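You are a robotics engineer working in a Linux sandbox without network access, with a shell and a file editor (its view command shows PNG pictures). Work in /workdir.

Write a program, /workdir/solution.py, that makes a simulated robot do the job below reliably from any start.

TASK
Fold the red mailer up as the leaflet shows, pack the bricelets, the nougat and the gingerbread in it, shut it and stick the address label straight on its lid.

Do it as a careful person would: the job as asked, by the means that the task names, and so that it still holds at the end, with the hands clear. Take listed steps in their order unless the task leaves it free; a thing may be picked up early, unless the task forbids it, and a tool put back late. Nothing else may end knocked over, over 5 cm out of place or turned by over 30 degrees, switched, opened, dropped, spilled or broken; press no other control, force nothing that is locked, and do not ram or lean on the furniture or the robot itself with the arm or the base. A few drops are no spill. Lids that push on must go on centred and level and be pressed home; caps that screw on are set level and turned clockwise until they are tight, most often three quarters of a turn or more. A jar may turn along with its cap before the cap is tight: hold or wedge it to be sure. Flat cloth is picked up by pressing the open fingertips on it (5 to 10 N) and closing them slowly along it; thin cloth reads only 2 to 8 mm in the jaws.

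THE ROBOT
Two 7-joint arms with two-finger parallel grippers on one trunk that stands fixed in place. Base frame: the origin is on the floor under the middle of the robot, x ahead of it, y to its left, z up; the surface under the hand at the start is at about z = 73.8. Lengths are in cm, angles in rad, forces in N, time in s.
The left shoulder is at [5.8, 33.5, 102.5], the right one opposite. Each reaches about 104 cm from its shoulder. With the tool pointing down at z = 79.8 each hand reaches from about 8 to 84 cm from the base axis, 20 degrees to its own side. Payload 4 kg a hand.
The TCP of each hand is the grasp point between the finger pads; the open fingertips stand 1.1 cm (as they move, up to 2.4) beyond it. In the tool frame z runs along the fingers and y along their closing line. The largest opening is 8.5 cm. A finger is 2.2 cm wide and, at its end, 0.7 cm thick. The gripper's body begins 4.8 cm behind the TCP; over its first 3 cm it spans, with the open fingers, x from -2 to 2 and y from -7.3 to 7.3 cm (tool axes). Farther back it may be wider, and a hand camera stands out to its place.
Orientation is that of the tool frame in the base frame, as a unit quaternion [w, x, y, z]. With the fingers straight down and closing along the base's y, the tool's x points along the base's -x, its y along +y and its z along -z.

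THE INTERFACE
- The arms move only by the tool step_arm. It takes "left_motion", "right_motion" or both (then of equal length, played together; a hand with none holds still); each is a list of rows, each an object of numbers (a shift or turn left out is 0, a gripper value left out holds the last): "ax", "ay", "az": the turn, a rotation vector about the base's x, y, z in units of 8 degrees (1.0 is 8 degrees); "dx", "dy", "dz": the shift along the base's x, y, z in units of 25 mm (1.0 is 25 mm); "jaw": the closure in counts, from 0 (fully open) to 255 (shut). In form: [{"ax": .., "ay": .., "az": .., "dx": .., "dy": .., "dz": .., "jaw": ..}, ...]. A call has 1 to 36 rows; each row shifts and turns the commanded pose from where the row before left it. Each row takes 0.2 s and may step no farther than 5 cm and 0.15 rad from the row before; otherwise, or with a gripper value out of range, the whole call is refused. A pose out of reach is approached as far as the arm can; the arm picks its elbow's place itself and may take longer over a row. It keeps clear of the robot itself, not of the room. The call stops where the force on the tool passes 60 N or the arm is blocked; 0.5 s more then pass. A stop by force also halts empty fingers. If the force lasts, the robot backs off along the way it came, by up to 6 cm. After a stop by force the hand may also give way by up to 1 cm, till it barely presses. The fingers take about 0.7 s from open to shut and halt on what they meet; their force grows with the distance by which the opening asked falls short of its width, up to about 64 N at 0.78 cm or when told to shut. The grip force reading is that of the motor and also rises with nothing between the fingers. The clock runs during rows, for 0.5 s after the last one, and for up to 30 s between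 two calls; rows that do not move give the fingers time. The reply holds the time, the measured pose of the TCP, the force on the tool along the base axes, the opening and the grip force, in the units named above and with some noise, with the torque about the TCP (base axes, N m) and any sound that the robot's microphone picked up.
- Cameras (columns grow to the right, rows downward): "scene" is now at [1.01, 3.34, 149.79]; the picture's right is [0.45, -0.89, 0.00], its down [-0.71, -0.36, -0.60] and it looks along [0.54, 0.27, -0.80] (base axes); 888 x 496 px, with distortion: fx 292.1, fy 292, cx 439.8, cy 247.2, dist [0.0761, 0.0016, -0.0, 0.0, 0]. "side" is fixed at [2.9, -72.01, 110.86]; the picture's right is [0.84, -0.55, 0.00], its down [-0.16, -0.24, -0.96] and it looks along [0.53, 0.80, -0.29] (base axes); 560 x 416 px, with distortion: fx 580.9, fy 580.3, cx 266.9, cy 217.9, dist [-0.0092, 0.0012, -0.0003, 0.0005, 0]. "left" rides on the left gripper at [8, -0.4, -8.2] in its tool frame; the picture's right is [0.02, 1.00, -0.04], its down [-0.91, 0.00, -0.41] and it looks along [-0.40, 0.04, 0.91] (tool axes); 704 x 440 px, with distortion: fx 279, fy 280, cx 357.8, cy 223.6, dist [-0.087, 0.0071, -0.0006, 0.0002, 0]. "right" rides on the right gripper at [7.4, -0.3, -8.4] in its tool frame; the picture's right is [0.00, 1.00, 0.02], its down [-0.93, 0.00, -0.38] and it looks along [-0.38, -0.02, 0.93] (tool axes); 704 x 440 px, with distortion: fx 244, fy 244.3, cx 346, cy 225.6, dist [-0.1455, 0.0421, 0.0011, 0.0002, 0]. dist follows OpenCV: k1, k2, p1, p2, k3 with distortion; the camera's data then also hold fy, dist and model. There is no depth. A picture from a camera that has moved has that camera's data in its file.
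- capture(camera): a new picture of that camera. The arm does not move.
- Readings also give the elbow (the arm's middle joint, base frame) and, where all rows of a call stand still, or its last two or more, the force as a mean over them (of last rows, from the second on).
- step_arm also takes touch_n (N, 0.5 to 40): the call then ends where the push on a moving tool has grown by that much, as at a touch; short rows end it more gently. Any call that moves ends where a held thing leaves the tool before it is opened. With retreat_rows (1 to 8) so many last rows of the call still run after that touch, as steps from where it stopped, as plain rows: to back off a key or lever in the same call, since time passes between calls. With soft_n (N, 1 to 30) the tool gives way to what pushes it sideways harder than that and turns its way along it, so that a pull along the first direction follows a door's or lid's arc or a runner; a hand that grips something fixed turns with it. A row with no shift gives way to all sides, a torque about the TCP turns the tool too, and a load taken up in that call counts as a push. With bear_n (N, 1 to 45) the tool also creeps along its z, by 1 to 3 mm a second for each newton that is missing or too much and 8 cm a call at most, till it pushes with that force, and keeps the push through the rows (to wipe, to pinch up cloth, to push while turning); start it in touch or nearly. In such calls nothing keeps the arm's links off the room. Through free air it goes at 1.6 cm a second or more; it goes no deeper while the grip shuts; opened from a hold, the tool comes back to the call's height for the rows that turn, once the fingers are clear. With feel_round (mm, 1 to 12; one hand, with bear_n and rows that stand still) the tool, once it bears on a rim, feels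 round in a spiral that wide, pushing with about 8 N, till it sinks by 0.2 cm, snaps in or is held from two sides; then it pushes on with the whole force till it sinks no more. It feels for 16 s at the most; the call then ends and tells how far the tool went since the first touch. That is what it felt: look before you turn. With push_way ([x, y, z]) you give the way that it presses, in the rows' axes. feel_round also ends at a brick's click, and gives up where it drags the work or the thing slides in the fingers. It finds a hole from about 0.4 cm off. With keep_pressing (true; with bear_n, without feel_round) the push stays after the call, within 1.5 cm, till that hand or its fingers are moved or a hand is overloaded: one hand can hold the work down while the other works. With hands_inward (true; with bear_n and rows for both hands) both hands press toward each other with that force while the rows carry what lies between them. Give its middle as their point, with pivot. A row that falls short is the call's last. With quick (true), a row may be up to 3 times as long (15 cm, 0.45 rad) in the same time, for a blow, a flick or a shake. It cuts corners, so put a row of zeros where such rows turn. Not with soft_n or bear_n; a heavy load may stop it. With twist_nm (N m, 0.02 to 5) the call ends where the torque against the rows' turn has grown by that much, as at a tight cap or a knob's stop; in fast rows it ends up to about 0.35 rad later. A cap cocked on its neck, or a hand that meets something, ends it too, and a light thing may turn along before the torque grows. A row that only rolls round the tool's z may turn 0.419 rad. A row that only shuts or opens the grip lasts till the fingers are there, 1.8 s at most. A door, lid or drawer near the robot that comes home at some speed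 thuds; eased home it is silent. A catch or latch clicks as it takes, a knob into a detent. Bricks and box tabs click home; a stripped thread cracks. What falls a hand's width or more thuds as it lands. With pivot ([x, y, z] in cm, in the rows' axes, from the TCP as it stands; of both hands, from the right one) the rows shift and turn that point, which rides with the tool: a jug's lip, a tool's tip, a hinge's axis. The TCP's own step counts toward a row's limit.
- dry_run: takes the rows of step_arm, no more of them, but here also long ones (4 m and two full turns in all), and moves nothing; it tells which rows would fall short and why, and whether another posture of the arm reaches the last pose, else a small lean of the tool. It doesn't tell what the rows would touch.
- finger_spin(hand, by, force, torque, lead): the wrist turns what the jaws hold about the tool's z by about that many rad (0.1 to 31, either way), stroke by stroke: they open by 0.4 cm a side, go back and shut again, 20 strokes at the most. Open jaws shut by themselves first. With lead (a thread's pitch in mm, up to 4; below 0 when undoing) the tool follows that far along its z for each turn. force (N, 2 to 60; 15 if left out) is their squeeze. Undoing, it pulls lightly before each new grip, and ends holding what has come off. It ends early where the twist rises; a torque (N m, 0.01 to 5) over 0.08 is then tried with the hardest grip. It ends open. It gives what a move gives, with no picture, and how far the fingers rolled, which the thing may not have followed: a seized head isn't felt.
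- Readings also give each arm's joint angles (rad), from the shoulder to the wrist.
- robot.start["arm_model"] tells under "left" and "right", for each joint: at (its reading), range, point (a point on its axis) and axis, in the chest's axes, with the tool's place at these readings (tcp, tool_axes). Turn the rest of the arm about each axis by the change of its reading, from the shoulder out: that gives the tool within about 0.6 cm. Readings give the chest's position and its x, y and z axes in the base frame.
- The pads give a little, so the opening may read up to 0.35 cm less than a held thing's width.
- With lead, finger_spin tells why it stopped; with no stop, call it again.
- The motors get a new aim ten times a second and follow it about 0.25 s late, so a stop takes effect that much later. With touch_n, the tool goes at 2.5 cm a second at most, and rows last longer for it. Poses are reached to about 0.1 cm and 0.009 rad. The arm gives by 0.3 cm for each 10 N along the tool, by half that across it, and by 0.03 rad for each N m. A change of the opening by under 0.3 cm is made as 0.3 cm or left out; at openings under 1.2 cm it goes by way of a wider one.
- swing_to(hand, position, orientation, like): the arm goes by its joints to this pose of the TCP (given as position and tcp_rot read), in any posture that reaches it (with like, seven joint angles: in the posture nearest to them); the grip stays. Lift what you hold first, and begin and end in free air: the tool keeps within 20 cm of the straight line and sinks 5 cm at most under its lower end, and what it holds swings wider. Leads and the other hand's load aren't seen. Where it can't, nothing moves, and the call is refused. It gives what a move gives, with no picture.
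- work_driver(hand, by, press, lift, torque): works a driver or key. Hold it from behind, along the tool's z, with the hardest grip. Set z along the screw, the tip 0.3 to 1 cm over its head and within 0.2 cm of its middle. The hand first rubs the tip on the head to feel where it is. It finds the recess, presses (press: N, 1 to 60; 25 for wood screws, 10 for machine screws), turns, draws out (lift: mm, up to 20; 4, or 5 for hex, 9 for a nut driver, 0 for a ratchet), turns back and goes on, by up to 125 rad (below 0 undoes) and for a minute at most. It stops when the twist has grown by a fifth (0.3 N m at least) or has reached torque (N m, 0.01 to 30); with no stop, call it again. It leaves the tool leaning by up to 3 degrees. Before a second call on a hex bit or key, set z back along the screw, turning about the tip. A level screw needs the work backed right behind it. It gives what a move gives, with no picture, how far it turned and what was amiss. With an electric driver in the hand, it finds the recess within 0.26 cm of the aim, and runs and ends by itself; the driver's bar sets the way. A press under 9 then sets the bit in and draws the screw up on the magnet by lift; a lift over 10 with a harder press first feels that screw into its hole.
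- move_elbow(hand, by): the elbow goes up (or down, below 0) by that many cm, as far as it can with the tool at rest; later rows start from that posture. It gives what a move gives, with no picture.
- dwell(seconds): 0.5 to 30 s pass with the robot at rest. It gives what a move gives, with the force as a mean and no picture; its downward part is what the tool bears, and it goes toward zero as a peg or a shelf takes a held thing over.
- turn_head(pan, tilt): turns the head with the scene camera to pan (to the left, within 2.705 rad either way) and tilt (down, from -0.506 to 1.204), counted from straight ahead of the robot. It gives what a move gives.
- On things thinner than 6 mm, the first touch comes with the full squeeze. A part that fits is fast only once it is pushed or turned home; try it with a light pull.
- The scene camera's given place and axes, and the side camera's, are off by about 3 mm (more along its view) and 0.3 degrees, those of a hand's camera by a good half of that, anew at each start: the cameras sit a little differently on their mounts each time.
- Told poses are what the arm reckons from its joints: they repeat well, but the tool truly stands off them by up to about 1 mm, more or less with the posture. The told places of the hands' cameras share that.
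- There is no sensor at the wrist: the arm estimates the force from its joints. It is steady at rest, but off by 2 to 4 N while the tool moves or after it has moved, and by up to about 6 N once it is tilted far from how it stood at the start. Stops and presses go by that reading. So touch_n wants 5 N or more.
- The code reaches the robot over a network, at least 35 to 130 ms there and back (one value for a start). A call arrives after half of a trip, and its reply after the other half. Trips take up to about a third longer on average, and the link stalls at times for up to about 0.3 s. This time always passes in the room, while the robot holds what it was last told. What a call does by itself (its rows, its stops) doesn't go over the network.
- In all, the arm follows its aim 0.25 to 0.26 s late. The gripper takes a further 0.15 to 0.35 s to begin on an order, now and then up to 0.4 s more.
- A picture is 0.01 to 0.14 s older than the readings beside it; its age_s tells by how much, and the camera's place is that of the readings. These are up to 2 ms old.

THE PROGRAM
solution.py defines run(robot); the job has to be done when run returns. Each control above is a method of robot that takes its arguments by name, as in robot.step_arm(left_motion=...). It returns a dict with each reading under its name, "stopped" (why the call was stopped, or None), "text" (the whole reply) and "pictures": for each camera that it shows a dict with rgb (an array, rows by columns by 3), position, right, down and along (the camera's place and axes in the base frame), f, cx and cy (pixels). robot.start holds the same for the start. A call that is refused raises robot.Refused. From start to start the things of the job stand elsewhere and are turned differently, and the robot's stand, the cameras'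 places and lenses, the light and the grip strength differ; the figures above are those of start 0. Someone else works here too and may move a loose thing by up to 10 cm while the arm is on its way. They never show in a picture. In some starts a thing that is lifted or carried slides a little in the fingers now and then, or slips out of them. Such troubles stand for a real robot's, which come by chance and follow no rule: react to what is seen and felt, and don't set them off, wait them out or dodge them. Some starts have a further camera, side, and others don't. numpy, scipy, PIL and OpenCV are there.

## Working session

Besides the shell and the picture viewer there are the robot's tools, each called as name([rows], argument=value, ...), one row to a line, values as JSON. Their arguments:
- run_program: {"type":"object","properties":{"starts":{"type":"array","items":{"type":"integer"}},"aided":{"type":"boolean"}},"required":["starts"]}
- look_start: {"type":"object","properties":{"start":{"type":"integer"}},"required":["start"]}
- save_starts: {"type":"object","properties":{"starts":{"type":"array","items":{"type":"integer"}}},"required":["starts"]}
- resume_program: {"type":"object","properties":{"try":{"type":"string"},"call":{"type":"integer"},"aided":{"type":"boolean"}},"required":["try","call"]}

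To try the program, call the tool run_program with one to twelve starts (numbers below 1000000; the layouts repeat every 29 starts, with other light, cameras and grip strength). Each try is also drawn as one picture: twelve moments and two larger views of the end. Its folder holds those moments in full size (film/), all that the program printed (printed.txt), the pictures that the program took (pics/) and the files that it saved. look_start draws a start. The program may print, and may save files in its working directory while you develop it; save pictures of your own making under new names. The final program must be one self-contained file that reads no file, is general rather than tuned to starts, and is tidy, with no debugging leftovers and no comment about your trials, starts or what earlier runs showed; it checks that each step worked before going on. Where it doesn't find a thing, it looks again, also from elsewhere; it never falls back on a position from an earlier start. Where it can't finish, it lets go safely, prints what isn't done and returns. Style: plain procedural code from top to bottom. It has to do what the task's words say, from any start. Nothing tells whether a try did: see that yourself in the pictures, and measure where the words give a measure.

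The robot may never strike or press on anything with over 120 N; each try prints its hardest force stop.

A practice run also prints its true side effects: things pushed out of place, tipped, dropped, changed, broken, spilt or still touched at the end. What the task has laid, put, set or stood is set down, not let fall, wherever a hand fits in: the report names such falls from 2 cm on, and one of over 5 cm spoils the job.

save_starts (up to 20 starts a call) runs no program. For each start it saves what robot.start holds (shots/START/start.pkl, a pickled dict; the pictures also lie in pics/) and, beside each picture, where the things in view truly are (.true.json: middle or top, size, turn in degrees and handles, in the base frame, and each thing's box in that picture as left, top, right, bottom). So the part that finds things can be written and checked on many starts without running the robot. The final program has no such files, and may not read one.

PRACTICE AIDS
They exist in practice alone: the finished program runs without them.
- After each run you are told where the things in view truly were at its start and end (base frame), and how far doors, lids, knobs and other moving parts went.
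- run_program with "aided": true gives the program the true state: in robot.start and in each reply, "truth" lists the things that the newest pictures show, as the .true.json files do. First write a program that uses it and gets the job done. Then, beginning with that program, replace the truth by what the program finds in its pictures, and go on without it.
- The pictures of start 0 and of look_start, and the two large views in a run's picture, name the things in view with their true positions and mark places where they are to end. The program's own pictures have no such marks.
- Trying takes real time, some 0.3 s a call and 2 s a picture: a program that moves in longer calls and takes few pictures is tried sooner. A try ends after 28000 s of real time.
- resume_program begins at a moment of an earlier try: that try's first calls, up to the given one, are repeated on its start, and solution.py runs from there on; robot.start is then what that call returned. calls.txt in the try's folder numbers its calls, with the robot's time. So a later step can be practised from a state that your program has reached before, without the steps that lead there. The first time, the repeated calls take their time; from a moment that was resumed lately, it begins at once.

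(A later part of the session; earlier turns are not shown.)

```bash
cd /workdir && wc -l src/* && cat src/a_base.py src/b_vision.py
```

```text
  194 src/a_base.py
  273 src/b_vision.py
  102 src/c_find.py
  137 src/d_prep.py
   80 src/e_cartons.py
  246 src/f_fold.py
  124 src/g_lid.py
   67 src/h_label.py
   40 src/y_run.py
   70 src/z_dev.py
 1333 total
"""Folds the red mailer, packs three cartons into it, shuts it and labels it.

Lengths are in cm and angles in degrees. Most motions are written in the frame of the thing in
work: u to its right, v away from the robot, z up. A side is -1 for left and 1 for right, and names
the hand on that side as well. A waypoint is (TCP position, tool axes, jaw opening) in the base frame.
"""
from types import SimpleNamespace

import cv2
import numpy as np
from scipy.ndimage import gaussian_filter1d, map_coordinates
from scipy.spatial.transform import Rotation

X, Y, UP = np.eye(3)
LEFT, RIGHT = SIDES = (-1, 1)
HAND = {LEFT: "left", RIGHT: "right"}
OPEN = 8.5
CARD = 0.19
ELBOW_OUT = [-0.6, 0.55, -1.25, 1.45, 0.5, 1.5, 2.5]

state = SimpleNamespace()


class Trouble(Exception):
    """A step did not work."""


# ---------------------------------------------------------------- geometry

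def vec(*values):
    return np.array(values, float)


def unit(v):
    return np.asarray(v, float) / np.linalg.norm(v, axis=-1, keepdims=True)


def sin(angle):
    return np.sin(np.radians(angle))


def cos(angle):
    return np.cos(np.radians(angle))


def bearing(v):
    return np.degrees(np.arctan2(v[1], v[0]))


def wrap(angle, period=360):
    return (angle + period / 2) % period - period / 2


def span(first, last, step):
    return np.linspace(first, last, int(np.ceil(abs(last - first) / step)) + 1)


def turn(axis, angle):
    return cv2.Rodrigues(unit(axis) * np.radians(angle))[0]


def frame(z, x):
    z = unit(z)
    x = unit(vec(*x) - z * (z @ x))
    return np.stack([x, np.cross(z, x), z], 1)


def down(camera, lean_u=0.0, lean_v=0.0):
    """Tool axes pointing down, the camera at that angle from +v toward +u, the wrist leaning by these slopes."""
    return frame((-lean_u, -lean_v, -1), (sin(camera), cos(camera), 0))


def finger_length(opening):
    """How far the fingertips stand beyond the TCP."""
    return np.sqrt(5.75 ** 2 - (opening / 2 - 0.57) ** 2) - 3.3


def work_at(place):
    """Makes a thing's place the frame of the motions that follow."""
    state.origin = vec(place["x"], place["y"], place["z"])
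    state.axes = turn(UP, place["yaw"])


def at(point, tool, opening=0.0, finger=0):
    """The waypoint that puts the fingertips at a point; with finger +-1, the inner edge of that fingertip."""
    tcp = vec(*point) - tool[:, 2] * finger_length(opening) - finger * tool[:, 1] * opening / 2
    return state.origin + state.axes @ tcp, state.axes @ tool, opening


# ---------------------------------------------------------------- motion

def read(reply):
    state.readings.update(reply)
    return reply


def pose(side):
    w, x, y, z = state.readings[HAND[side] + "_tcp_rot"]
    return vec(*state.readings[HAND[side] + "_position"]), Rotation.from_quat([x, y, z, w]).as_matrix()


def gap(side):
    return state.readings[HAND[side] + "_finger_gap"]


def fingertips(side):
    tcp, tool = pose(side)
    return state.axes.T @ (tcp + tool[:, 2] * finger_length(gap(side)) - state.origin)


def here(side, shift=(0, 0, 0), opening=None):
    tcp, tool, asked = state.aim[side]
    return tcp + state.axes @ vec(*shift), tool, asked if opening is None else opening


def wait(seconds):
    read(state.robot.dwell(seconds=seconds))


def turn_between(a, b):
    return Rotation.from_matrix(b[1] @ a[1].T).as_rotvec()


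def blend(side, a, b, part):
    """A waypoint between two others; the wrist rolls the way round that its joint range allows."""
    leans, rolls = [], []
    for _, tool, _ in (a, b):
        across = np.cross(-UP, tool[:, 2])
        size = np.linalg.norm(across)
        leans.append(across / max(size, 1e-9) * np.arctan2(size, -tool[2, 2]))
        roll = bearing(cv2.Rodrigues(-leans[-1])[0] @ tool[:, 0])
        rolls.append(wrap(roll - 45 * side) + 45 * side)
    roll = rolls[0] + (rolls[1] - rolls[0]) * part
    lean = cv2.Rodrigues(leans[0] + (leans[1] - leans[0]) * part)[0]
    return a[0] + (b[0] - a[0]) * part, lean @ frame(-UP, (cos(roll), sin(roll), 0)), a[2] + (b[2] - a[2]) * part


def row(a, b):
    values = [*(b[0] - a[0]) / 2.5, *np.degrees(turn_between(a, b)) / 8, np.clip(255 * (1 - b[2] / OPEN), 0, 255)]
    return dict(zip(("dx", "dy", "dz", "ax", "ay", "az", "jaw"), map(float, values)))


def move(paths, step=4.0, turn_step=0.13, **options):
    """Leads one or both hands through their waypoints. Tells whether a touch ended it."""
    ways = {side: [state.aim[side]] for side in paths}
    for goals in zip(*paths.values()):
        count = 1
        for side, goal in zip(paths, goals):
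            last = ways[side][-1]
            rates = [turn_between(blend(side, last, goal, f), blend(side, last, goal, f + 0.1)) for f in (0, 0.45, 0.9)]
            count = max(count, np.linalg.norm(goal[0] - last[0]) / step,
                        10 * np.linalg.norm(rates, axis=1).max() / turn_step)
        for side, goal in zip(paths, goals):
            last = ways[side][-1]
            ways[side] += [blend(side, last, goal, f) for f in span(0, 1, 1 / count)[1:]]
    done, total = 0, len(ways[next(iter(paths))]) - 1
    while done < total:
        count = min(36, total - done)
        rows = {}
        for side, way in ways.items():
            points = [state.aim[side]] + way[done + 1:done + 1 + count]
            rows[HAND[side] + "_motion"] = [row(a, b) for a, b in zip(points, points[1:])]
        reply = read(state.robot.step_arm(**rows, **options))
        stop, short = reply["stopped"], "out of reach" in reply["text"]
        if stop:
            count = min([count] + [int(word) for word in stop.split() if word.isdigit()][:1])
        done += max(count, 1)
        for side, way in ways.items():
            state.aim[side] = (*pose(side), way[done][2]) if stop or short else way[done]
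        if short:
            raise Trouble("a pose is out of reach")
        if stop and "left the tool" not in stop:
            if "touch_n" in options:
                return True
            raise Trouble("the arm was " + stop)
    return False


def go(side, *way, **options):
    return move({side: way}, **options)


def swing(side, waypoint, **options):
    """Goes to a waypoint by the joints."""
    x, y, z, w = map(float, Rotation.from_matrix(waypoint[1]).as_quat())
    read(state.robot.swing_to(hand=HAND[side], position=waypoint[0].tolist(), orientation=[w, x, y, z], **options))
    state.aim[side] = (*pose(side), state.aim[side][2])


def home(side):
    """Where a hand hides nothing on the table from the head's camera."""
    return vec(50, -side * 30, state.table + 32), frame(-UP, -X), OPEN


# ---------------------------------------------------------------- seeing

def robot_spheres():
    """Spheres (x, y, z, radius) that cover both arms."""
    spheres = []
    for side in SIDES:
        tcp, tool = pose(side)
        half, tip = gap(side) / 2, finger_length(gap(side))
        parts = [(0, 0, -7, 3.2), (0, 0, -11, 4.6), (-3.5, 0, -10.3, 3.5), (8.4, 0, -10, 3), (5, 0, -16, 6.3)]
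        parts += [(0, 0, z, 5.3) for z in span(-16, -31, 4)]
        for k in (-1, 1):
            parts += [(0, k * (half + 0.6), tip - back, 1.5) for back in (0.8, 2, 3.2)]
            parts += [(0, k * (half + 1.6), tip - 5.2, 2.6), (0, k * (4 + half / 5), -6.3, 3.1)]
        spheres += [(*(tcp + tool @ part[:3]), part[3]) for part in np.array(parts)]
        elbow = vec(*state.readings[HAND[side] + "_elbow"])
        shoulder = vec(*state.readings["chest position"]) + vec(5.8, -side * 33.5, 0)
        for end in (tcp - 31 * tool[:, 2], shoulder):
            spheres += [(*point, 6) for point in np.linspace(elbow, end, 10)]
    return np.array(spheres)


def look(*cameras):
    """New pictures, each with its camera's name and the arms' places."""
    views = []
    for camera in cameras:
        name = HAND.get(camera, camera)
        view = dict(state.robot.capture(camera=name)["pictures"][name])
        view.update(name=name, rgb=np.asarray(view["rgb"], np.float32), spheres=robot_spheres())
        views.append(view)
    return views


def camera_pose(view, mounts):
    """The camera's place and axes, corrected for how it sits on its mount."""
    error = vec(*[mounts.get((view["name"], k), 0) for k in range(6)])
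    axes = unit([view["right"], view["down"], view["along"]]).T
    return vec(*view["position"]) + axes @ error[:3], axes @ cv2.Rodrigues(np.radians(error[3:]))[0]


def sample(view, image, points):
    """An image's values at points of the camera frame, and whether they lie inside the picture."""
    depth = np.maximum(points[..., 2], 1e-3)
    x, y = points[..., 0] / depth, points[..., 1] / depth
    k1, k2, p1, p2, k3 = view.get("dist", np.zeros(5))
    r = np.minimum(x * x + y * y, 9)
    gain = 1 + r * (k1 + r * (k2 + r * k3))
    column = view["cx"] + view["f"] * (x * gain + 2 * p1 * x * y + p2 * (r + 2 * x * x))
    line = view["cy"] + view.get("fy", view["f"]) * (y * gain + p1 * (r + 2 * y * y) + 2 * p2 * x * y)
    inside = (r < 3) & (1 + r * (3 * k1 + r * (5 * k2 + r * 7 * k3)) > 0.2)
    inside &= (column > 1) & (column < image.shape[1] - 2) & (line > 1) & (line < image.shape[0] - 2)
    return map_coordinates(image, [line, column], order=1, mode="nearest"), inside


def hidden(view, points):
    """Whether an arm stands before these points of the camera frame."""
    eye, axes = camera_pose(view, state.mounts)
    centres, radii = (view["spheres"][:, :3] - eye) @ axes, view["spheres"][:, 3]
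    tangents = (centres ** 2).sum(1) - radii ** 2
    along = unit(points) @ centres.T
    nearer = along - radii < np.linalg.norm(points, axis=-1, keepdims=True)
    return ((tangents > 4) & (along > 0) & (along ** 2 > tangents) & nearer).any(-1)


def seen_at(view, image, points):
    """An image's values at points of the base frame; zero where the camera cannot see them."""
    eye, axes = camera_pose(view, state.mounts)
    points = (points - eye) @ axes
    values, inside = sample(view, image, points)
    return values * (inside & ~hidden(view, points))


def edges_in(view, polygons, mounts):
    """The polygons' edges in the camera frame: starts, ends, and inward normals of their planes of sight."""
    eye, axes = camera_pose(view, mounts)
    starts = (np.vstack(polygons) - eye) @ axes
    ends = (np.vstack([part for p in polygons for part in (p[1:], p[:1])]) - eye) @ axes
    middles = (np.repeat([p.mean(0) for p in polygons], [len(p) for p in polygons], 0) - eye) @ axes
    normals = unit(np.cross(starts, ends))
    return starts, ends, normals * np.sign((normals * middles).sum(1, keepdims=True))


def covered(points, polygons, normals):
    """Whether the lines of sight through these points meet one of the convex polygons."""
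    within = normals @ points.T > 0
    return np.any([part.all(0) for part in np.split(within, np.cumsum([len(p) for p in polygons])[:-1])], 0)


def match_area(views, colour, shape, guesses, spread, reach):
    """Moves a shape until it covers most of its colour and least of anything else."""
    middle = np.vstack(shape(guesses[0])).mean(0)
    grid = np.stack(np.meshgrid(*[np.linspace(-reach, reach, 81)] * 2), -1).reshape(-1, 2)
    samples = []
    for view in views:
        eye, axes = camera_pose(view, state.mounts)
        centre = (middle - eye) @ axes
        points = centre + grid @ frame(centre, (1, 0.4, 0))[:, :2].T
        values, inside = sample(view, colour(view), points)
        inside &= ~hidden(view, 1.5 * points)
        samples.append((points[inside], values[inside]))

    def worth(place, guess):
        polygons = shape(place)
        total = -sum(((place[key] - guess[key]) / spread[key]) ** 2 for key in spread)
        for view, (points, values) in zip(views, samples):
            total += values[covered(points, polygons, edges_in(view, polygons, state.mounts)[2])].sum()
        return total

    results = []
    for guess in sorted(guesses, key=lambda g: -worth(g, g))[:3]:
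        place, best = guess, worth(guess, guess)
        for size in (1, 1, 0.5, 0.5, 0.25, 0.25, 0.12):
            for key in spread:
                for sign in (-1, 1):
                    while True:
                        trial = {**place, key: place[key] + sign * size * spread[key]}
                        value = worth(trial, guess)
                        if value <= best:
                            break
                        place, best = trial, value
        results.append((best, place))
    return max(results, key=lambda result: result[0])[1]


def outline_offsets(view, image, polygons, mounts, reach):
    """Points along a shape's outline (edge, part of it, outward direction), and how far outside them its colour ends."""
    starts, ends, normals = edges_in(view, polygons, mounts)
    counts = np.ceil(np.linalg.norm(ends - starts, axis=1) / 0.7).astype(int)
    edge = np.repeat(np.arange(len(counts)), counts)
    part = np.concatenate([(np.arange(n) + 0.5) / n for n in counts])[:, None]
    points, outward = starts[edge] + part * (ends - starts)[edge], -normals[edge]
    free = covered(points - 0.4 * outward, polygons, normals) & sample(view, image, points)[1]
    for away in (0.1, 0.7):
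        free &= ~covered(points + away * outward, polygons, normals) & ~hidden(view, points + away * outward)
    points, outward = points[free], outward[free]
    steps = span(-reach - 0.5, reach + 0.5, 0.05)
    profiles, inside = sample(view, image, points[:, None] + steps[:, None] * outward[:, None])
    falls = np.maximum(-gaussian_filter1d(profiles, 2, order=1), 0) * inside
    peaks = steps[np.argmax(falls / (1 + (steps / reach) ** 2), 1)]
    falls = falls * (abs(steps - peaks[:, None]) < 0.45)
    offsets = falls @ steps / (falls.sum(1) + 1e-9)
    return edge[free], part[free], outward, np.where(falls.sum(1) > 0.6, offsets, np.inf)


def match_outline(views, colour, shape, guess, spread, reaches=(1.5, 1.0, 0.6, 0.4)):
    """Lays a shape's outline exactly on its colour's edges. 'fit' is the share of the outline found there."""
    images = [colour(view) for view in views]
    place, keys = dict(guess), list(spread)
    for reach in reaches:
        trials = [place] + [{**place, key: place[key] + 0.01 * spread[key]} for key in keys]
        shapes = [shape(trial) for trial in trials]
        slopes, offsets = [], []
        for view, image in zip(views, images):
            edge, part, outward, offset = outline_offsets(view, image, shapes[0], {**state.mounts, **place}, reach)
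            edges = [edges_in(view, polygons, {**state.mounts, **trial}) for trial, polygons in zip(trials, shapes)]
            moved = np.array([((a + part * (b - a)) * outward).sum(1) for a, b in ((e[0][edge], e[1][edge]) for e in edges)])
            slopes.append(100 * (moved[1:] - moved[0]).T)
            offsets.append(offset)
        slopes, offsets = np.vstack(slopes), np.concatenate(offsets)
        count = len(offsets)
        slopes, offsets = slopes[np.isfinite(offsets)], offsets[np.isfinite(offsets)]
        strayed = vec(*[(place[key] - guess[key]) / spread[key] for key in keys])
        change = np.zeros(len(keys))
        for _ in range(6):
            weights = 10 / (1 + ((offsets - slopes @ change) / (0.6 * reach)) ** 2) ** 2
            change = np.linalg.solve((slopes.T * weights) @ slopes + np.eye(len(keys)), (slopes.T * weights) @ offsets - strayed)
        place.update({key: place[key] + step * spread[key] for key, step in zip(keys, change)})
        place["fit"] = (abs(offsets - slopes @ change) < 0.3).sum() / max(count, 20)
    return place


def placed(place, points):
    return np.asarray(points, float) @ turn(UP, place["yaw"]).T + vec(place["x"], place["y"], place["z"])


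def rectangle(place):
    u, v = place["length"] / 2, place["width"] / 2
    return [placed(place, [(-u, -v, 0), (u, -v, 0), (u, v, 0), (-u, v, 0)])]


def level(z):
    """A half-centimetre grid of points over the table, at height z."""
    return np.stack(np.meshgrid(span(15, 95, 0.5), span(-70, 70, 0.5), [z]), -1)[:, :, 0]


def densest(points, values, size):
    """The point of such a grid with the highest values round it."""
    x, y, z = points.reshape(-1, 3)[np.argmax(cv2.GaussianBlur(values.astype(np.float32), (0, 0), 2 * size))]
    return {"x": x, "y": y, "z": z}


def ratio(a, b, middle, width):
    """From -1 to 1 as a / b passes the middle value."""
    return np.clip(np.log((a + 3) / (b + 3) / middle) / width, -1, 1)


def channels(view):
    return cv2.split(cv2.GaussianBlur(view["rgb"], (0, 0), 0.6))


def red(view):
    r, g, _ = channels(view)
    return ratio(r, g, 1.66, 0.25)


def green(view):
    r, g, b = channels(view)
    return np.minimum(ratio(g, r, 1.1, 0.15), ratio(g, b, 1.0, 0.1))


def blue(view):
    r, g, b = channels(view)
    return np.minimum(ratio(b, r, 1.2, 0.3), ratio(b, g, 1.02, 0.15))


def pale_at(place):
    """The colour of a pale rectangle: nearer in brightness to its inside than to what lies round it."""
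    def pale(view):
        _, g, b = channels(view)
        corners = rectangle(place)[0]
        rim = np.vstack([np.linspace(a, b, 20) for a, b in zip(corners, np.roll(corners, 1, 0))]) - corners.mean(0)
        inner = seen_at(view, g + b, corners.mean(0) + 0.7 * rim)
        outer = seen_at(view, g + b, corners.mean(0) + rim + 3 * unit(rim))
        inner, outer = np.percentile(inner, 80) + 1, np.percentile(outer, 80) + 1
        return ratio(g + b, max(inner, 1.2 * outer) + outer, 0.5, 0.12)
    return pale


# ---------------------------------------------------------------- the mailer's shape

def across(*rows):
    """A symmetric outline from its right half."""
    return list(rows) + [(-u, v) for u, v in reversed(rows)]


def mailer_panels():
    """Each panel of the flat blank: the panel it hangs on, a point and the axis of its crease, its outline."""
    panels = {
        "floor": (None, (0, 0), X, across((9.3, -5.85), (9.3, 5.85))),
        "front": ("floor", (0, -5.85), -X, across((9.07, -12.95), (9.07, -5.85))),
        "back": ("floor", (0, 5.85), X, across((9.07, 5.85), (9.07, 13.05))),
        "lid": ("back", (0, 13.05), X, across((8.5, 13.05), (8.5, 24.45))),
        "tuck": ("lid", (0, 24.45), X, across((8.05, 24.45), (8, 29.3), (7.45, 30.6), (6.1, 31.15))),
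    }
    ear = [(9.07, 6.1), (14.45, 6.2), (14.45, 11.25), (11.9, 12.7), (9.07, 12.85)]
    wing = [(8.5, 13.3), (10.3, 13.65), (12.55, 15.15), (14.8, 18), (14.8, 21.7), (8.5, 24.1)]
    for side in SIDES:
        for name, parent, u, outline in (
                ("front ear", "front", 9.07, [(u, -v) for u, v in ear]),
                ("back ear", "back", 9.07, ear),
                ("wing", "lid", 8.5, wing),
                ("outer", "floor", 9.3, [(9.3, -5.85), (16.5, -5.85), (16.5, 5.85), (9.3, 5.85)]),
                ("top", ("outer", side), 16.5, [(16.5, -5.6), (17, -5.6), (17, 5.6), (16.5, 5.6)]),
                ("inner", ("top", side), 17, [(17, -5.6), (24, -5.25), (24, 5.25), (17, 5.6)])):
            panels[name, side] = (parent, (side * u, 0), -side * Y, [(side * a, b) for a, b in outline])
    return {name: (parent, vec(*point, CARD / 2), axis, np.array([(*p, CARD / 2) for p in outline]))
            for name, (parent, point, axis, outline) in panels.items()}


PANELS = mailer_panels()


def mailer(place):
    """The panels' outlines in the base frame, for a place and the creases' angles."""
    poses = {None: (turn(UP, place["yaw"]), vec(place["x"], place["y"], place["z"]))}
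    polygons = []
    for name, (parent, point, axis, outline) in PANELS.items():
        axes, origin = poses[parent]
        folded = axes @ turn(axis, place.get(name, 0))
        poses[name] = folded, origin + (axes - folded) @ point
        polygons.append(outline @ folded.T + poses[name][1])
    return polygons
```

```bash
cd /workdir && cat src/c_find.py src/d_prep.py src/e_cartons.py
```

```text
# ---------------------------------------------------------------- finding things

CARTONS = {"nougat": (11.5, 4.0), "bricelets": (12.5, 5.2), "gingerbread": (10.0, 5.5)}
CARTON_HEIGHT = 1.6
FEEDER_HEIGHT = 7.5
BAND = 1.7


def local(place, points):
    """Base-frame points in a place's own frame."""
    return (np.asarray(points) - placed(place, (0, 0, 0))) @ turn(UP, place["yaw"])


def on_table(points):
    """Whether points lie over the table's free part, in front of the leaflet."""
    points = local(state.edge, points)
    return (abs(points[..., 0]) < 54) & (points[..., 1] > 0) & (points[..., 1] < 44 + 6 * (abs(points[..., 0]) > 28))


def paleness(view, points):
    """How much brighter than the table round it each grid point is."""
    _, g, b = channels(view)
    bright = seen_at(view, (g + b) / 2, points)
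    usable = on_table(points) & (bright > 0) & (seen_at(view, red(view), points) < -0.5)
    weight = usable.astype(np.float32)
    for _ in range(3):
        table = cv2.GaussianBlur(bright * weight, (0, 0), 16) / (cv2.GaussianBlur(weight, (0, 0), 16) + 1e-6) + 1
        weight = (usable & (abs(bright / table - 1) < 0.2)).astype(np.float32)
    return np.where(usable, bright / table - 1, 0)


def find_blank(view):
    points = level(state.table)
    spot = densest(points, np.maximum(seen_at(view, red(view), points), 0), 9)
    guesses = [{**spot, "x": spot["x"] + 5 * sin(yaw), "y": spot["y"] - 5 * cos(yaw), "yaw": yaw, **dict.fromkeys(PANELS, 0)}
               for yaw in range(-270, 90, 15)]
    spread = {"x": 3, "y": 3, "yaw": 10}
    return match_outline([view], red, mailer, match_area([view], red, mailer, guesses, spread, 40), spread)


def find_edge(view, blank):
    """The table's front edge: the first long line before the mailer where the picture turns darker."""
    depths = span(8, 30, 0.25)
    grid = np.stack(np.meshgrid(-depths, span(-50, 50, 1), [0]), -1)[:, :, 0][..., [1, 0, 2]]
    image = sum(channels(view)) * (red(view) < -0.3)
    yaws = span(-105, -75, 0.5)
    falls = []
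    for yaw in yaws:
        bright = seen_at(view, image, placed({**blank, "yaw": yaw}, grid))
        seen = (bright[:, :-3] > 0) & (bright[:, 3:] > 0)
        falls.append((ratio(bright[:, :-3], bright[:, 3:], 1, 0.2) * seen).sum(0) / (seen.sum(0) + 10))
    falls = np.array(falls)
    first = np.argmax(falls.max(0) > 0.6 * falls.max())
    best, depth = np.unravel_index(np.argmax(falls[:, first:first + 8]), falls[:, first:first + 8].shape)
    x, y, z = placed({**blank, "yaw": yaws[best]}, (0, 0.6 - depths[first + depth], 0))
    return {"x": x, "y": y, "z": z, "yaw": yaws[best], "fit": falls.max()}


def spot_carton(name, view):
    """A carton's rough place from one picture."""
    points = level(state.table + CARTON_HEIGHT)
    length, width = CARTONS[name]
    colour = {"nougat": green, "gingerbread": blue}.get(name)
    values = seen_at(view, colour(view), points) if colour else 3 * paleness(view, points)
    apart = np.linalg.norm(local(state.label, points)[..., :2] - (0, 3), axis=-1) > 16
    guess = {**densest(points, np.clip(values, 0, 1) * on_table(points) * apart, 2.5), "length": length, "width": width}
    colour = colour or pale_at({**guess, "yaw": 0, "length": 6, "width": 6})
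    guesses = [{**guess, "yaw": yaw} for yaw in range(0, 180, 15)]
    return measure_carton(name, view, match_area([view], colour, rectangle, guesses, {"x": 2, "y": 2, "yaw": 10}, 12))


def measure_carton(name, view, guess):
    colour = {"nougat": green, "gingerbread": blue}.get(name) or pale_at(guess)
    place = match_outline([view], colour, rectangle, guess, {"x": 1, "y": 1, "yaw": 10, "length": 0.8, "width": 0.4})
    a, b, c, d = rectangle(place)[0]
    filled = (seen_at(view, colour(view), np.linspace(np.linspace(a, b, 25), np.linspace(d, c, 25), 15)) > 0).mean()
    sized = np.allclose((place["length"], place["width"]), CARTONS[name], rtol=0.1, atol=1.2)
    return {**place, "fit": place["fit"] * (filled > 0.4) * sized}


def spot_label(view):
    """The label's white part, found with the red band and the dark feeder behind it."""
    points = level(state.table + FEEDER_HEIGHT)
    pale = np.clip(paleness(view, points), -0.5, 0.5).astype(np.float32)
    redness = (seen_at(view, red(view), points) > 0).astype(np.float32)
    offsets = np.stack(np.meshgrid(span(-12, 12, 0.5), span(-12, 12, 0.5), [0]), -1)[:, :, 0]
    results = []
    for yaw in range(-180, 1, 6):
        u, v, _ = np.moveaxis(offsets @ turn(UP, yaw), -1, 0)
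        white, band, feeder = [1.0 * ((abs(u) < 5) & (v > a) & (v < b)) for a, b in ((-3.7, 3.7), (3.7, 5.5), (5.5, 10))]
        scores = cv2.filter2D(pale, -1, white - feeder) + cv2.filter2D(redness, -1, 2 * band - feeder)
        results.append((scores.max(), yaw, *points.reshape(-1, 3)[np.argmax(scores)]))
    _, yaw, x, y, z = max(results)
    return measure_label([view], {"x": x, "y": y, "z": z, "yaw": yaw, "length": 10, "width": 9.1 - BAND})


def measure_label(views, guess):
    spread = {"x": 2, "y": 2, "yaw": 20}
    place = match_area(views, pale_at(guess), rectangle, [guess], spread, 12)
    return match_outline(views, pale_at(place), rectangle, place, {**spread, "z": 0.05, "length": 0.2, "width": 0.2})


def locate(creases=None, hands=(), others=({},)):
    """Measures the mailer's place and these creases' angles anew; others are states that it may be in as well."""
    spread = {"x": 1.5, "y": 1.5, "yaw": 4, **(creases or {})}
    guesses = [{**state.box, **other, "x": state.box["x"] + dx, "y": state.box["y"] + dy}
               for other in others for dx in (0, -6, 6) for dy in (0, -6, 6)]
    for cameras in (hands, SIDES):
        views = look("scene", *cameras)
        place = match_outline(views, red, mailer, match_area(views, red, mailer, guesses, spread, 36), spread)
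        if place["fit"] > 0.6:
            moved = np.hypot(place["x"] - state.box["x"], place["y"] - state.box["y"]) + abs(place["yaw"] - state.box["yaw"]) / 6
            state.box = place
            work_at(place)
            return moved
    raise Trouble("the mailer is not seen as it should be")


# ---------------------------------------------------------------- getting ready

def go_home():
    move({side: [home(side)] for side in SIDES})


def look_round(find, what):
    """Looks for a thing with the head's camera, then with the head turned, then with the hands' cameras."""
    for pan, camera in ((0, "scene"), (0.35, "scene"), (-0.35, "scene"), (0, LEFT), (0, RIGHT)):
        if pan:
            read(state.robot.turn_head(pan=pan, tilt=1.0))
        view = look(camera)[0]
        if pan:
            read(state.robot.turn_head(pan=0, tilt=1.0))
        place = find(view)
        if place["fit"] > 0.6:
            return place
    raise Trouble(f"the {what} is not in sight")


def calibrate():
    """Feels the table's height and finds, on the flat blank, how the cameras sit on their mounts."""
    for _ in range(3):
        state.box = look_round(find_blank, "mailer")
        x, y, z = placed(state.box, (0, 5, 0))
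        work_at({"x": min(x, 58), "y": y, "z": z, "yaw": -90})
        views = []
        for u, v, height, camera in ((14, -3, 27, 180), (12, 0, 17, 90), (13, 6, 24, 0)):
            move({side: [at((side * u, v, height), down(side * camera), OPEN)] for side in SIDES})
            views += look(*SIDES)
        side = LEFT if y > 0 else RIGHT
        work_at(state.box)
        move({side: [at((side * 2, 0, 12), down(0), OPEN)], -side: [home(-side)]})
        go(side, at((side * 2, 0, 3), down(0), OPEN))
        touched = go(side, at((side * 2, 0, -2.5), down(0), OPEN), step=0.2, touch_n=8)
        height = state.origin[2] + fingertips(side)[2] - CARD
        go(side, here(side, (0, 0, 12)), home(side))
        if touched and locate() < 0.3:
            spread = {(name, k): size * error for name, size in (("scene", 1), ("left", 0.6), ("right", 0.6))
                      for k, error in enumerate((0.3, 0.3, 0.8, 0.3, 0.3, 0.3))}
            guess = {**state.box, "z": height, **dict.fromkeys(spread, 0)}
            place = match_outline(views + look("scene"), red, mailer, guess, {"x": 3, "y": 3, "yaw": 10, **spread},
                                  (2.5, 1.5, 1.0, 0.6, 0.4))
            if place["fit"] > 0.7:
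                state.mounts = {key: place.pop(key) for key in spread}
                state.box, state.table = place, height
                return
    raise Trouble("the flat mailer could not be measured")


def survey():
    read(state.robot.turn_head(pan=0, tilt=1.0))
    state.aim = {side: (*pose(side), OPEN) for side in SIDES}
    for side in sorted(SIDES, key=lambda s: abs(pose(s)[0][1])):
        swing(side, home(side), like=ELBOW_OUT)
    calibrate()
    state.edge = look_round(lambda view: find_edge(view, state.box), "table's edge")
    state.label = look_round(spot_label, "label")
    state.cartons = {name: look_round(lambda view: spot_carton(name, view), name) for name in CARTONS}


def choose_places():
    """Where to start the fold over the table's edge and where to go on: clear of the feeder, midway between the arms."""
    edge = state.edge
    feeder = local(edge, placed(state.label, [(u, v, 0) for u in (-6, 6) for v in (-2, 10.6)]))[:, 0].max()
    cartons = min(local(edge, rectangle(carton)[0])[:, 0].min() for carton in state.cartons.values())
    middle, depth, _ = local(edge, (53, 0, 0))
    u = max(feeder + 29.5, np.clip(cartons - 26.5, middle - 6, middle))
    state.overhang = dict(zip("xyz", placed(edge, (u, 8.5, 0))), yaw=edge["yaw"])
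    state.bench = dict(zip("xyz", placed(edge, (u, max(depth, 10), 0))), yaw=-90)


def way_to(goal, start):
    """Places for the mailer on its way: it goes sideways, turns, and then goes forward or back."""
    u, v, _ = local(goal, placed(start, (0, 0, 0)))
    way = []
    for part in span(0, 1, 0.1):
        sideways, turning, forward = np.clip([1 - 2 * part, 1 - part / 0.8, 3 - 3 * part], 0, 1)
        way.append(dict(zip("xyz", placed(goal, (u * sideways, v * forward, 0))),
                        yaw=goal["yaw"] + turning * wrap(start["yaw"] - goal["yaw"])))
    return way


def distance_to(polygons):
    """A function that tells how near a rectangle comes to these polygons, seen from above."""
    free = np.ones((400, 400), np.uint8)
    for polygon in polygons:
        cv2.fillConvexPoly(free, np.round(2 * polygon[:, :2] + (100, 200)).astype(np.int32), 0)
    distances = cv2.distanceTransform(free, cv2.DIST_L2, 5) / 2

    def distance(place):
        corners = rectangle(place)[0][:, :2]
        cells = np.round(2 * np.linspace(corners, np.roll(corners, 1, 0), 12) + (100, 200)).astype(int).clip(0, 399)
        return distances[cells[..., 1], cells[..., 0]].min()
    return distance


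def make_room():
    """Sets aside the cartons that lie on the blank or in its way."""
    choose_places()
    swept = [panel for place in way_to(state.overhang, state.box) for panel in mailer(place)]
    flaps = {"length": 49, "width": 12}
    swept += rectangle({**state.overhang, **flaps, "width": 34})
    swept += [rectangle({**place, **flaps})[0] for place in way_to(state.bench, state.overhang)]
    from_mailer = distance_to(swept)
    for name in CARTONS:
        for _ in range(4):
            carton = state.cartons[name]
            if from_mailer(carton) > 1:
                break
            from_others = distance_to([rectangle(other)[0] for other in state.cartons.values() if other is not carton])
            spots = [{**carton, "x": carton["x"] + dx, "y": carton["y"] + dy, "yaw": yaw, "cost": np.hypot(dx, dy) + cost}
                     for dx in range(-12, 30, 2) for dy in range(-24, 1, 2) for yaw, cost in ((carton["yaw"], 0), (0, 5))]
            spots = (spot for spot in sorted(spots, key=lambda s: s["cost"])
                     if from_mailer(spot) > 3 and from_others(spot) > 3.5 and on_table(rectangle(spot)[0] - 4 * X).all())
            spot = next(spots, None)
            if spot is None:
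                break
            set_aside(name, spot)


# ---------------------------------------------------------------- the cartons

def over_carton(carton, height, opening, back=0.0):
    """The right hand with its jaws across a carton and its fingertips at that height over the table."""
    yaw = wrap(carton["yaw"] - 10, 180) + 10
    tool = frame(-UP, (cos(yaw), sin(yaw), 0))
    tcp = vec(carton["x"], carton["y"], state.table + height + finger_length(carton["width"]))
    return tcp - back * tool[:, 0], tool, opening


def holding():
    return state.readings["right_grip_force"] > 4 and gap(RIGHT) > 1


def pick(name):
    """Takes a carton gently by its long sides and lifts it a little."""
    for _ in range(5):
        carton = state.cartons[name]
        go(RIGHT, over_carton(carton, 11, OPEN, 6))
        seen = spot_carton(name, look(RIGHT)[0])
        if seen["fit"] < 0.6:
            go(RIGHT, home(RIGHT))
            state.cartons[name] = look_round(lambda view: spot_carton(name, view), name)
            continue
        state.cartons[name] = seen
        if np.hypot(seen["x"] - carton["x"], seen["y"] - carton["y"]) > 2:
            continue
        opening = min(seen["width"] + 1.6, OPEN)
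        go(RIGHT, over_carton(seen, 3, opening))
        again = measure_carton(name, look(RIGHT)[0], seen)
        if again["fit"] > 0.4 and np.hypot(again["x"] - seen["x"], again["y"] - seen["y"]) < 0.7:
            if not go(RIGHT, over_carton(seen, 0.4, opening), touch_n=10):
                for opening in seen["width"] + 0.3 - 0.32 * np.arange(6):
                    go(RIGHT, here(RIGHT, opening=opening))
                    if state.readings["right_grip_force"] > 7:
                        break
                go(RIGHT, over_carton(seen, 3, opening), step=1.5)
                if holding():
                    return seen
        go(RIGHT, here(RIGHT, opening=min(seen["width"] + 1.6, OPEN)))
        go(RIGHT, here(RIGHT, (0, 0, 9)))
    raise Trouble(f"the {name} could not be picked up")


def set_aside(name, spot):
    spot = {**spot, "width": pick(name)["width"]}
    grip = state.aim[RIGHT][2]
    go(RIGHT, over_carton(spot, 3, grip), step=2.5)
    if holding():
        go(RIGHT, over_carton(spot, 0.5, grip), touch_n=10)
    go(RIGHT, here(RIGHT, opening=min(spot["width"] + 1.6, OPEN)))
    go(RIGHT, here(RIGHT, (0, 0, 6)), home(RIGHT))
    state.cartons[name] = look_round(lambda view: spot_carton(name, view), name)


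def pack(name):
    """Lays a carton on the pile in the middle of the box, where the wings and the tuck pass it."""
    height = CARD + CARTON_HEIGHT * list(CARTONS).index(name)
    tool = down(-90, 0, -0.09)
    for _ in range(4):
        width = pick(name)["width"]
        grip = state.aim[RIGHT][2]
        locate(OPEN_BOX)
        go(RIGHT, at((24, -2, 4), down(-90), grip), at((20, -2, 10), tool, grip))
        if holding():
            go(RIGHT, at((0, -2, 10), tool, grip), at((0, -0.3, 7), tool, grip))
            if holding():
                go(RIGHT, at((0, 0.2, max(height + 0.9, 1.4)), tool, grip), touch_n=12)
                go(RIGHT, here(RIGHT, opening=width + 0.6))
                go(RIGHT, at((0, -0.5, 8), tool, width + 0.6), at((0, -2, 12), tool, width + 0.6), step=2)
                go(RIGHT, at((26, -2, 12), tool, width + 0.6))
                return
            go(RIGHT, at((0, -2, 12), tool, grip))
        go(RIGHT, at((26, -2, 14), tool, grip), home(RIGHT))
        state.cartons[name] = look_round(lambda view: spot_carton(name, view), name)
        if (abs(local(state.box, placed(state.cartons[name], (0, 0, 0)))[:2]) < (9, 7)).all():
            return
    raise Trouble(f"the {name} kept slipping")
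```

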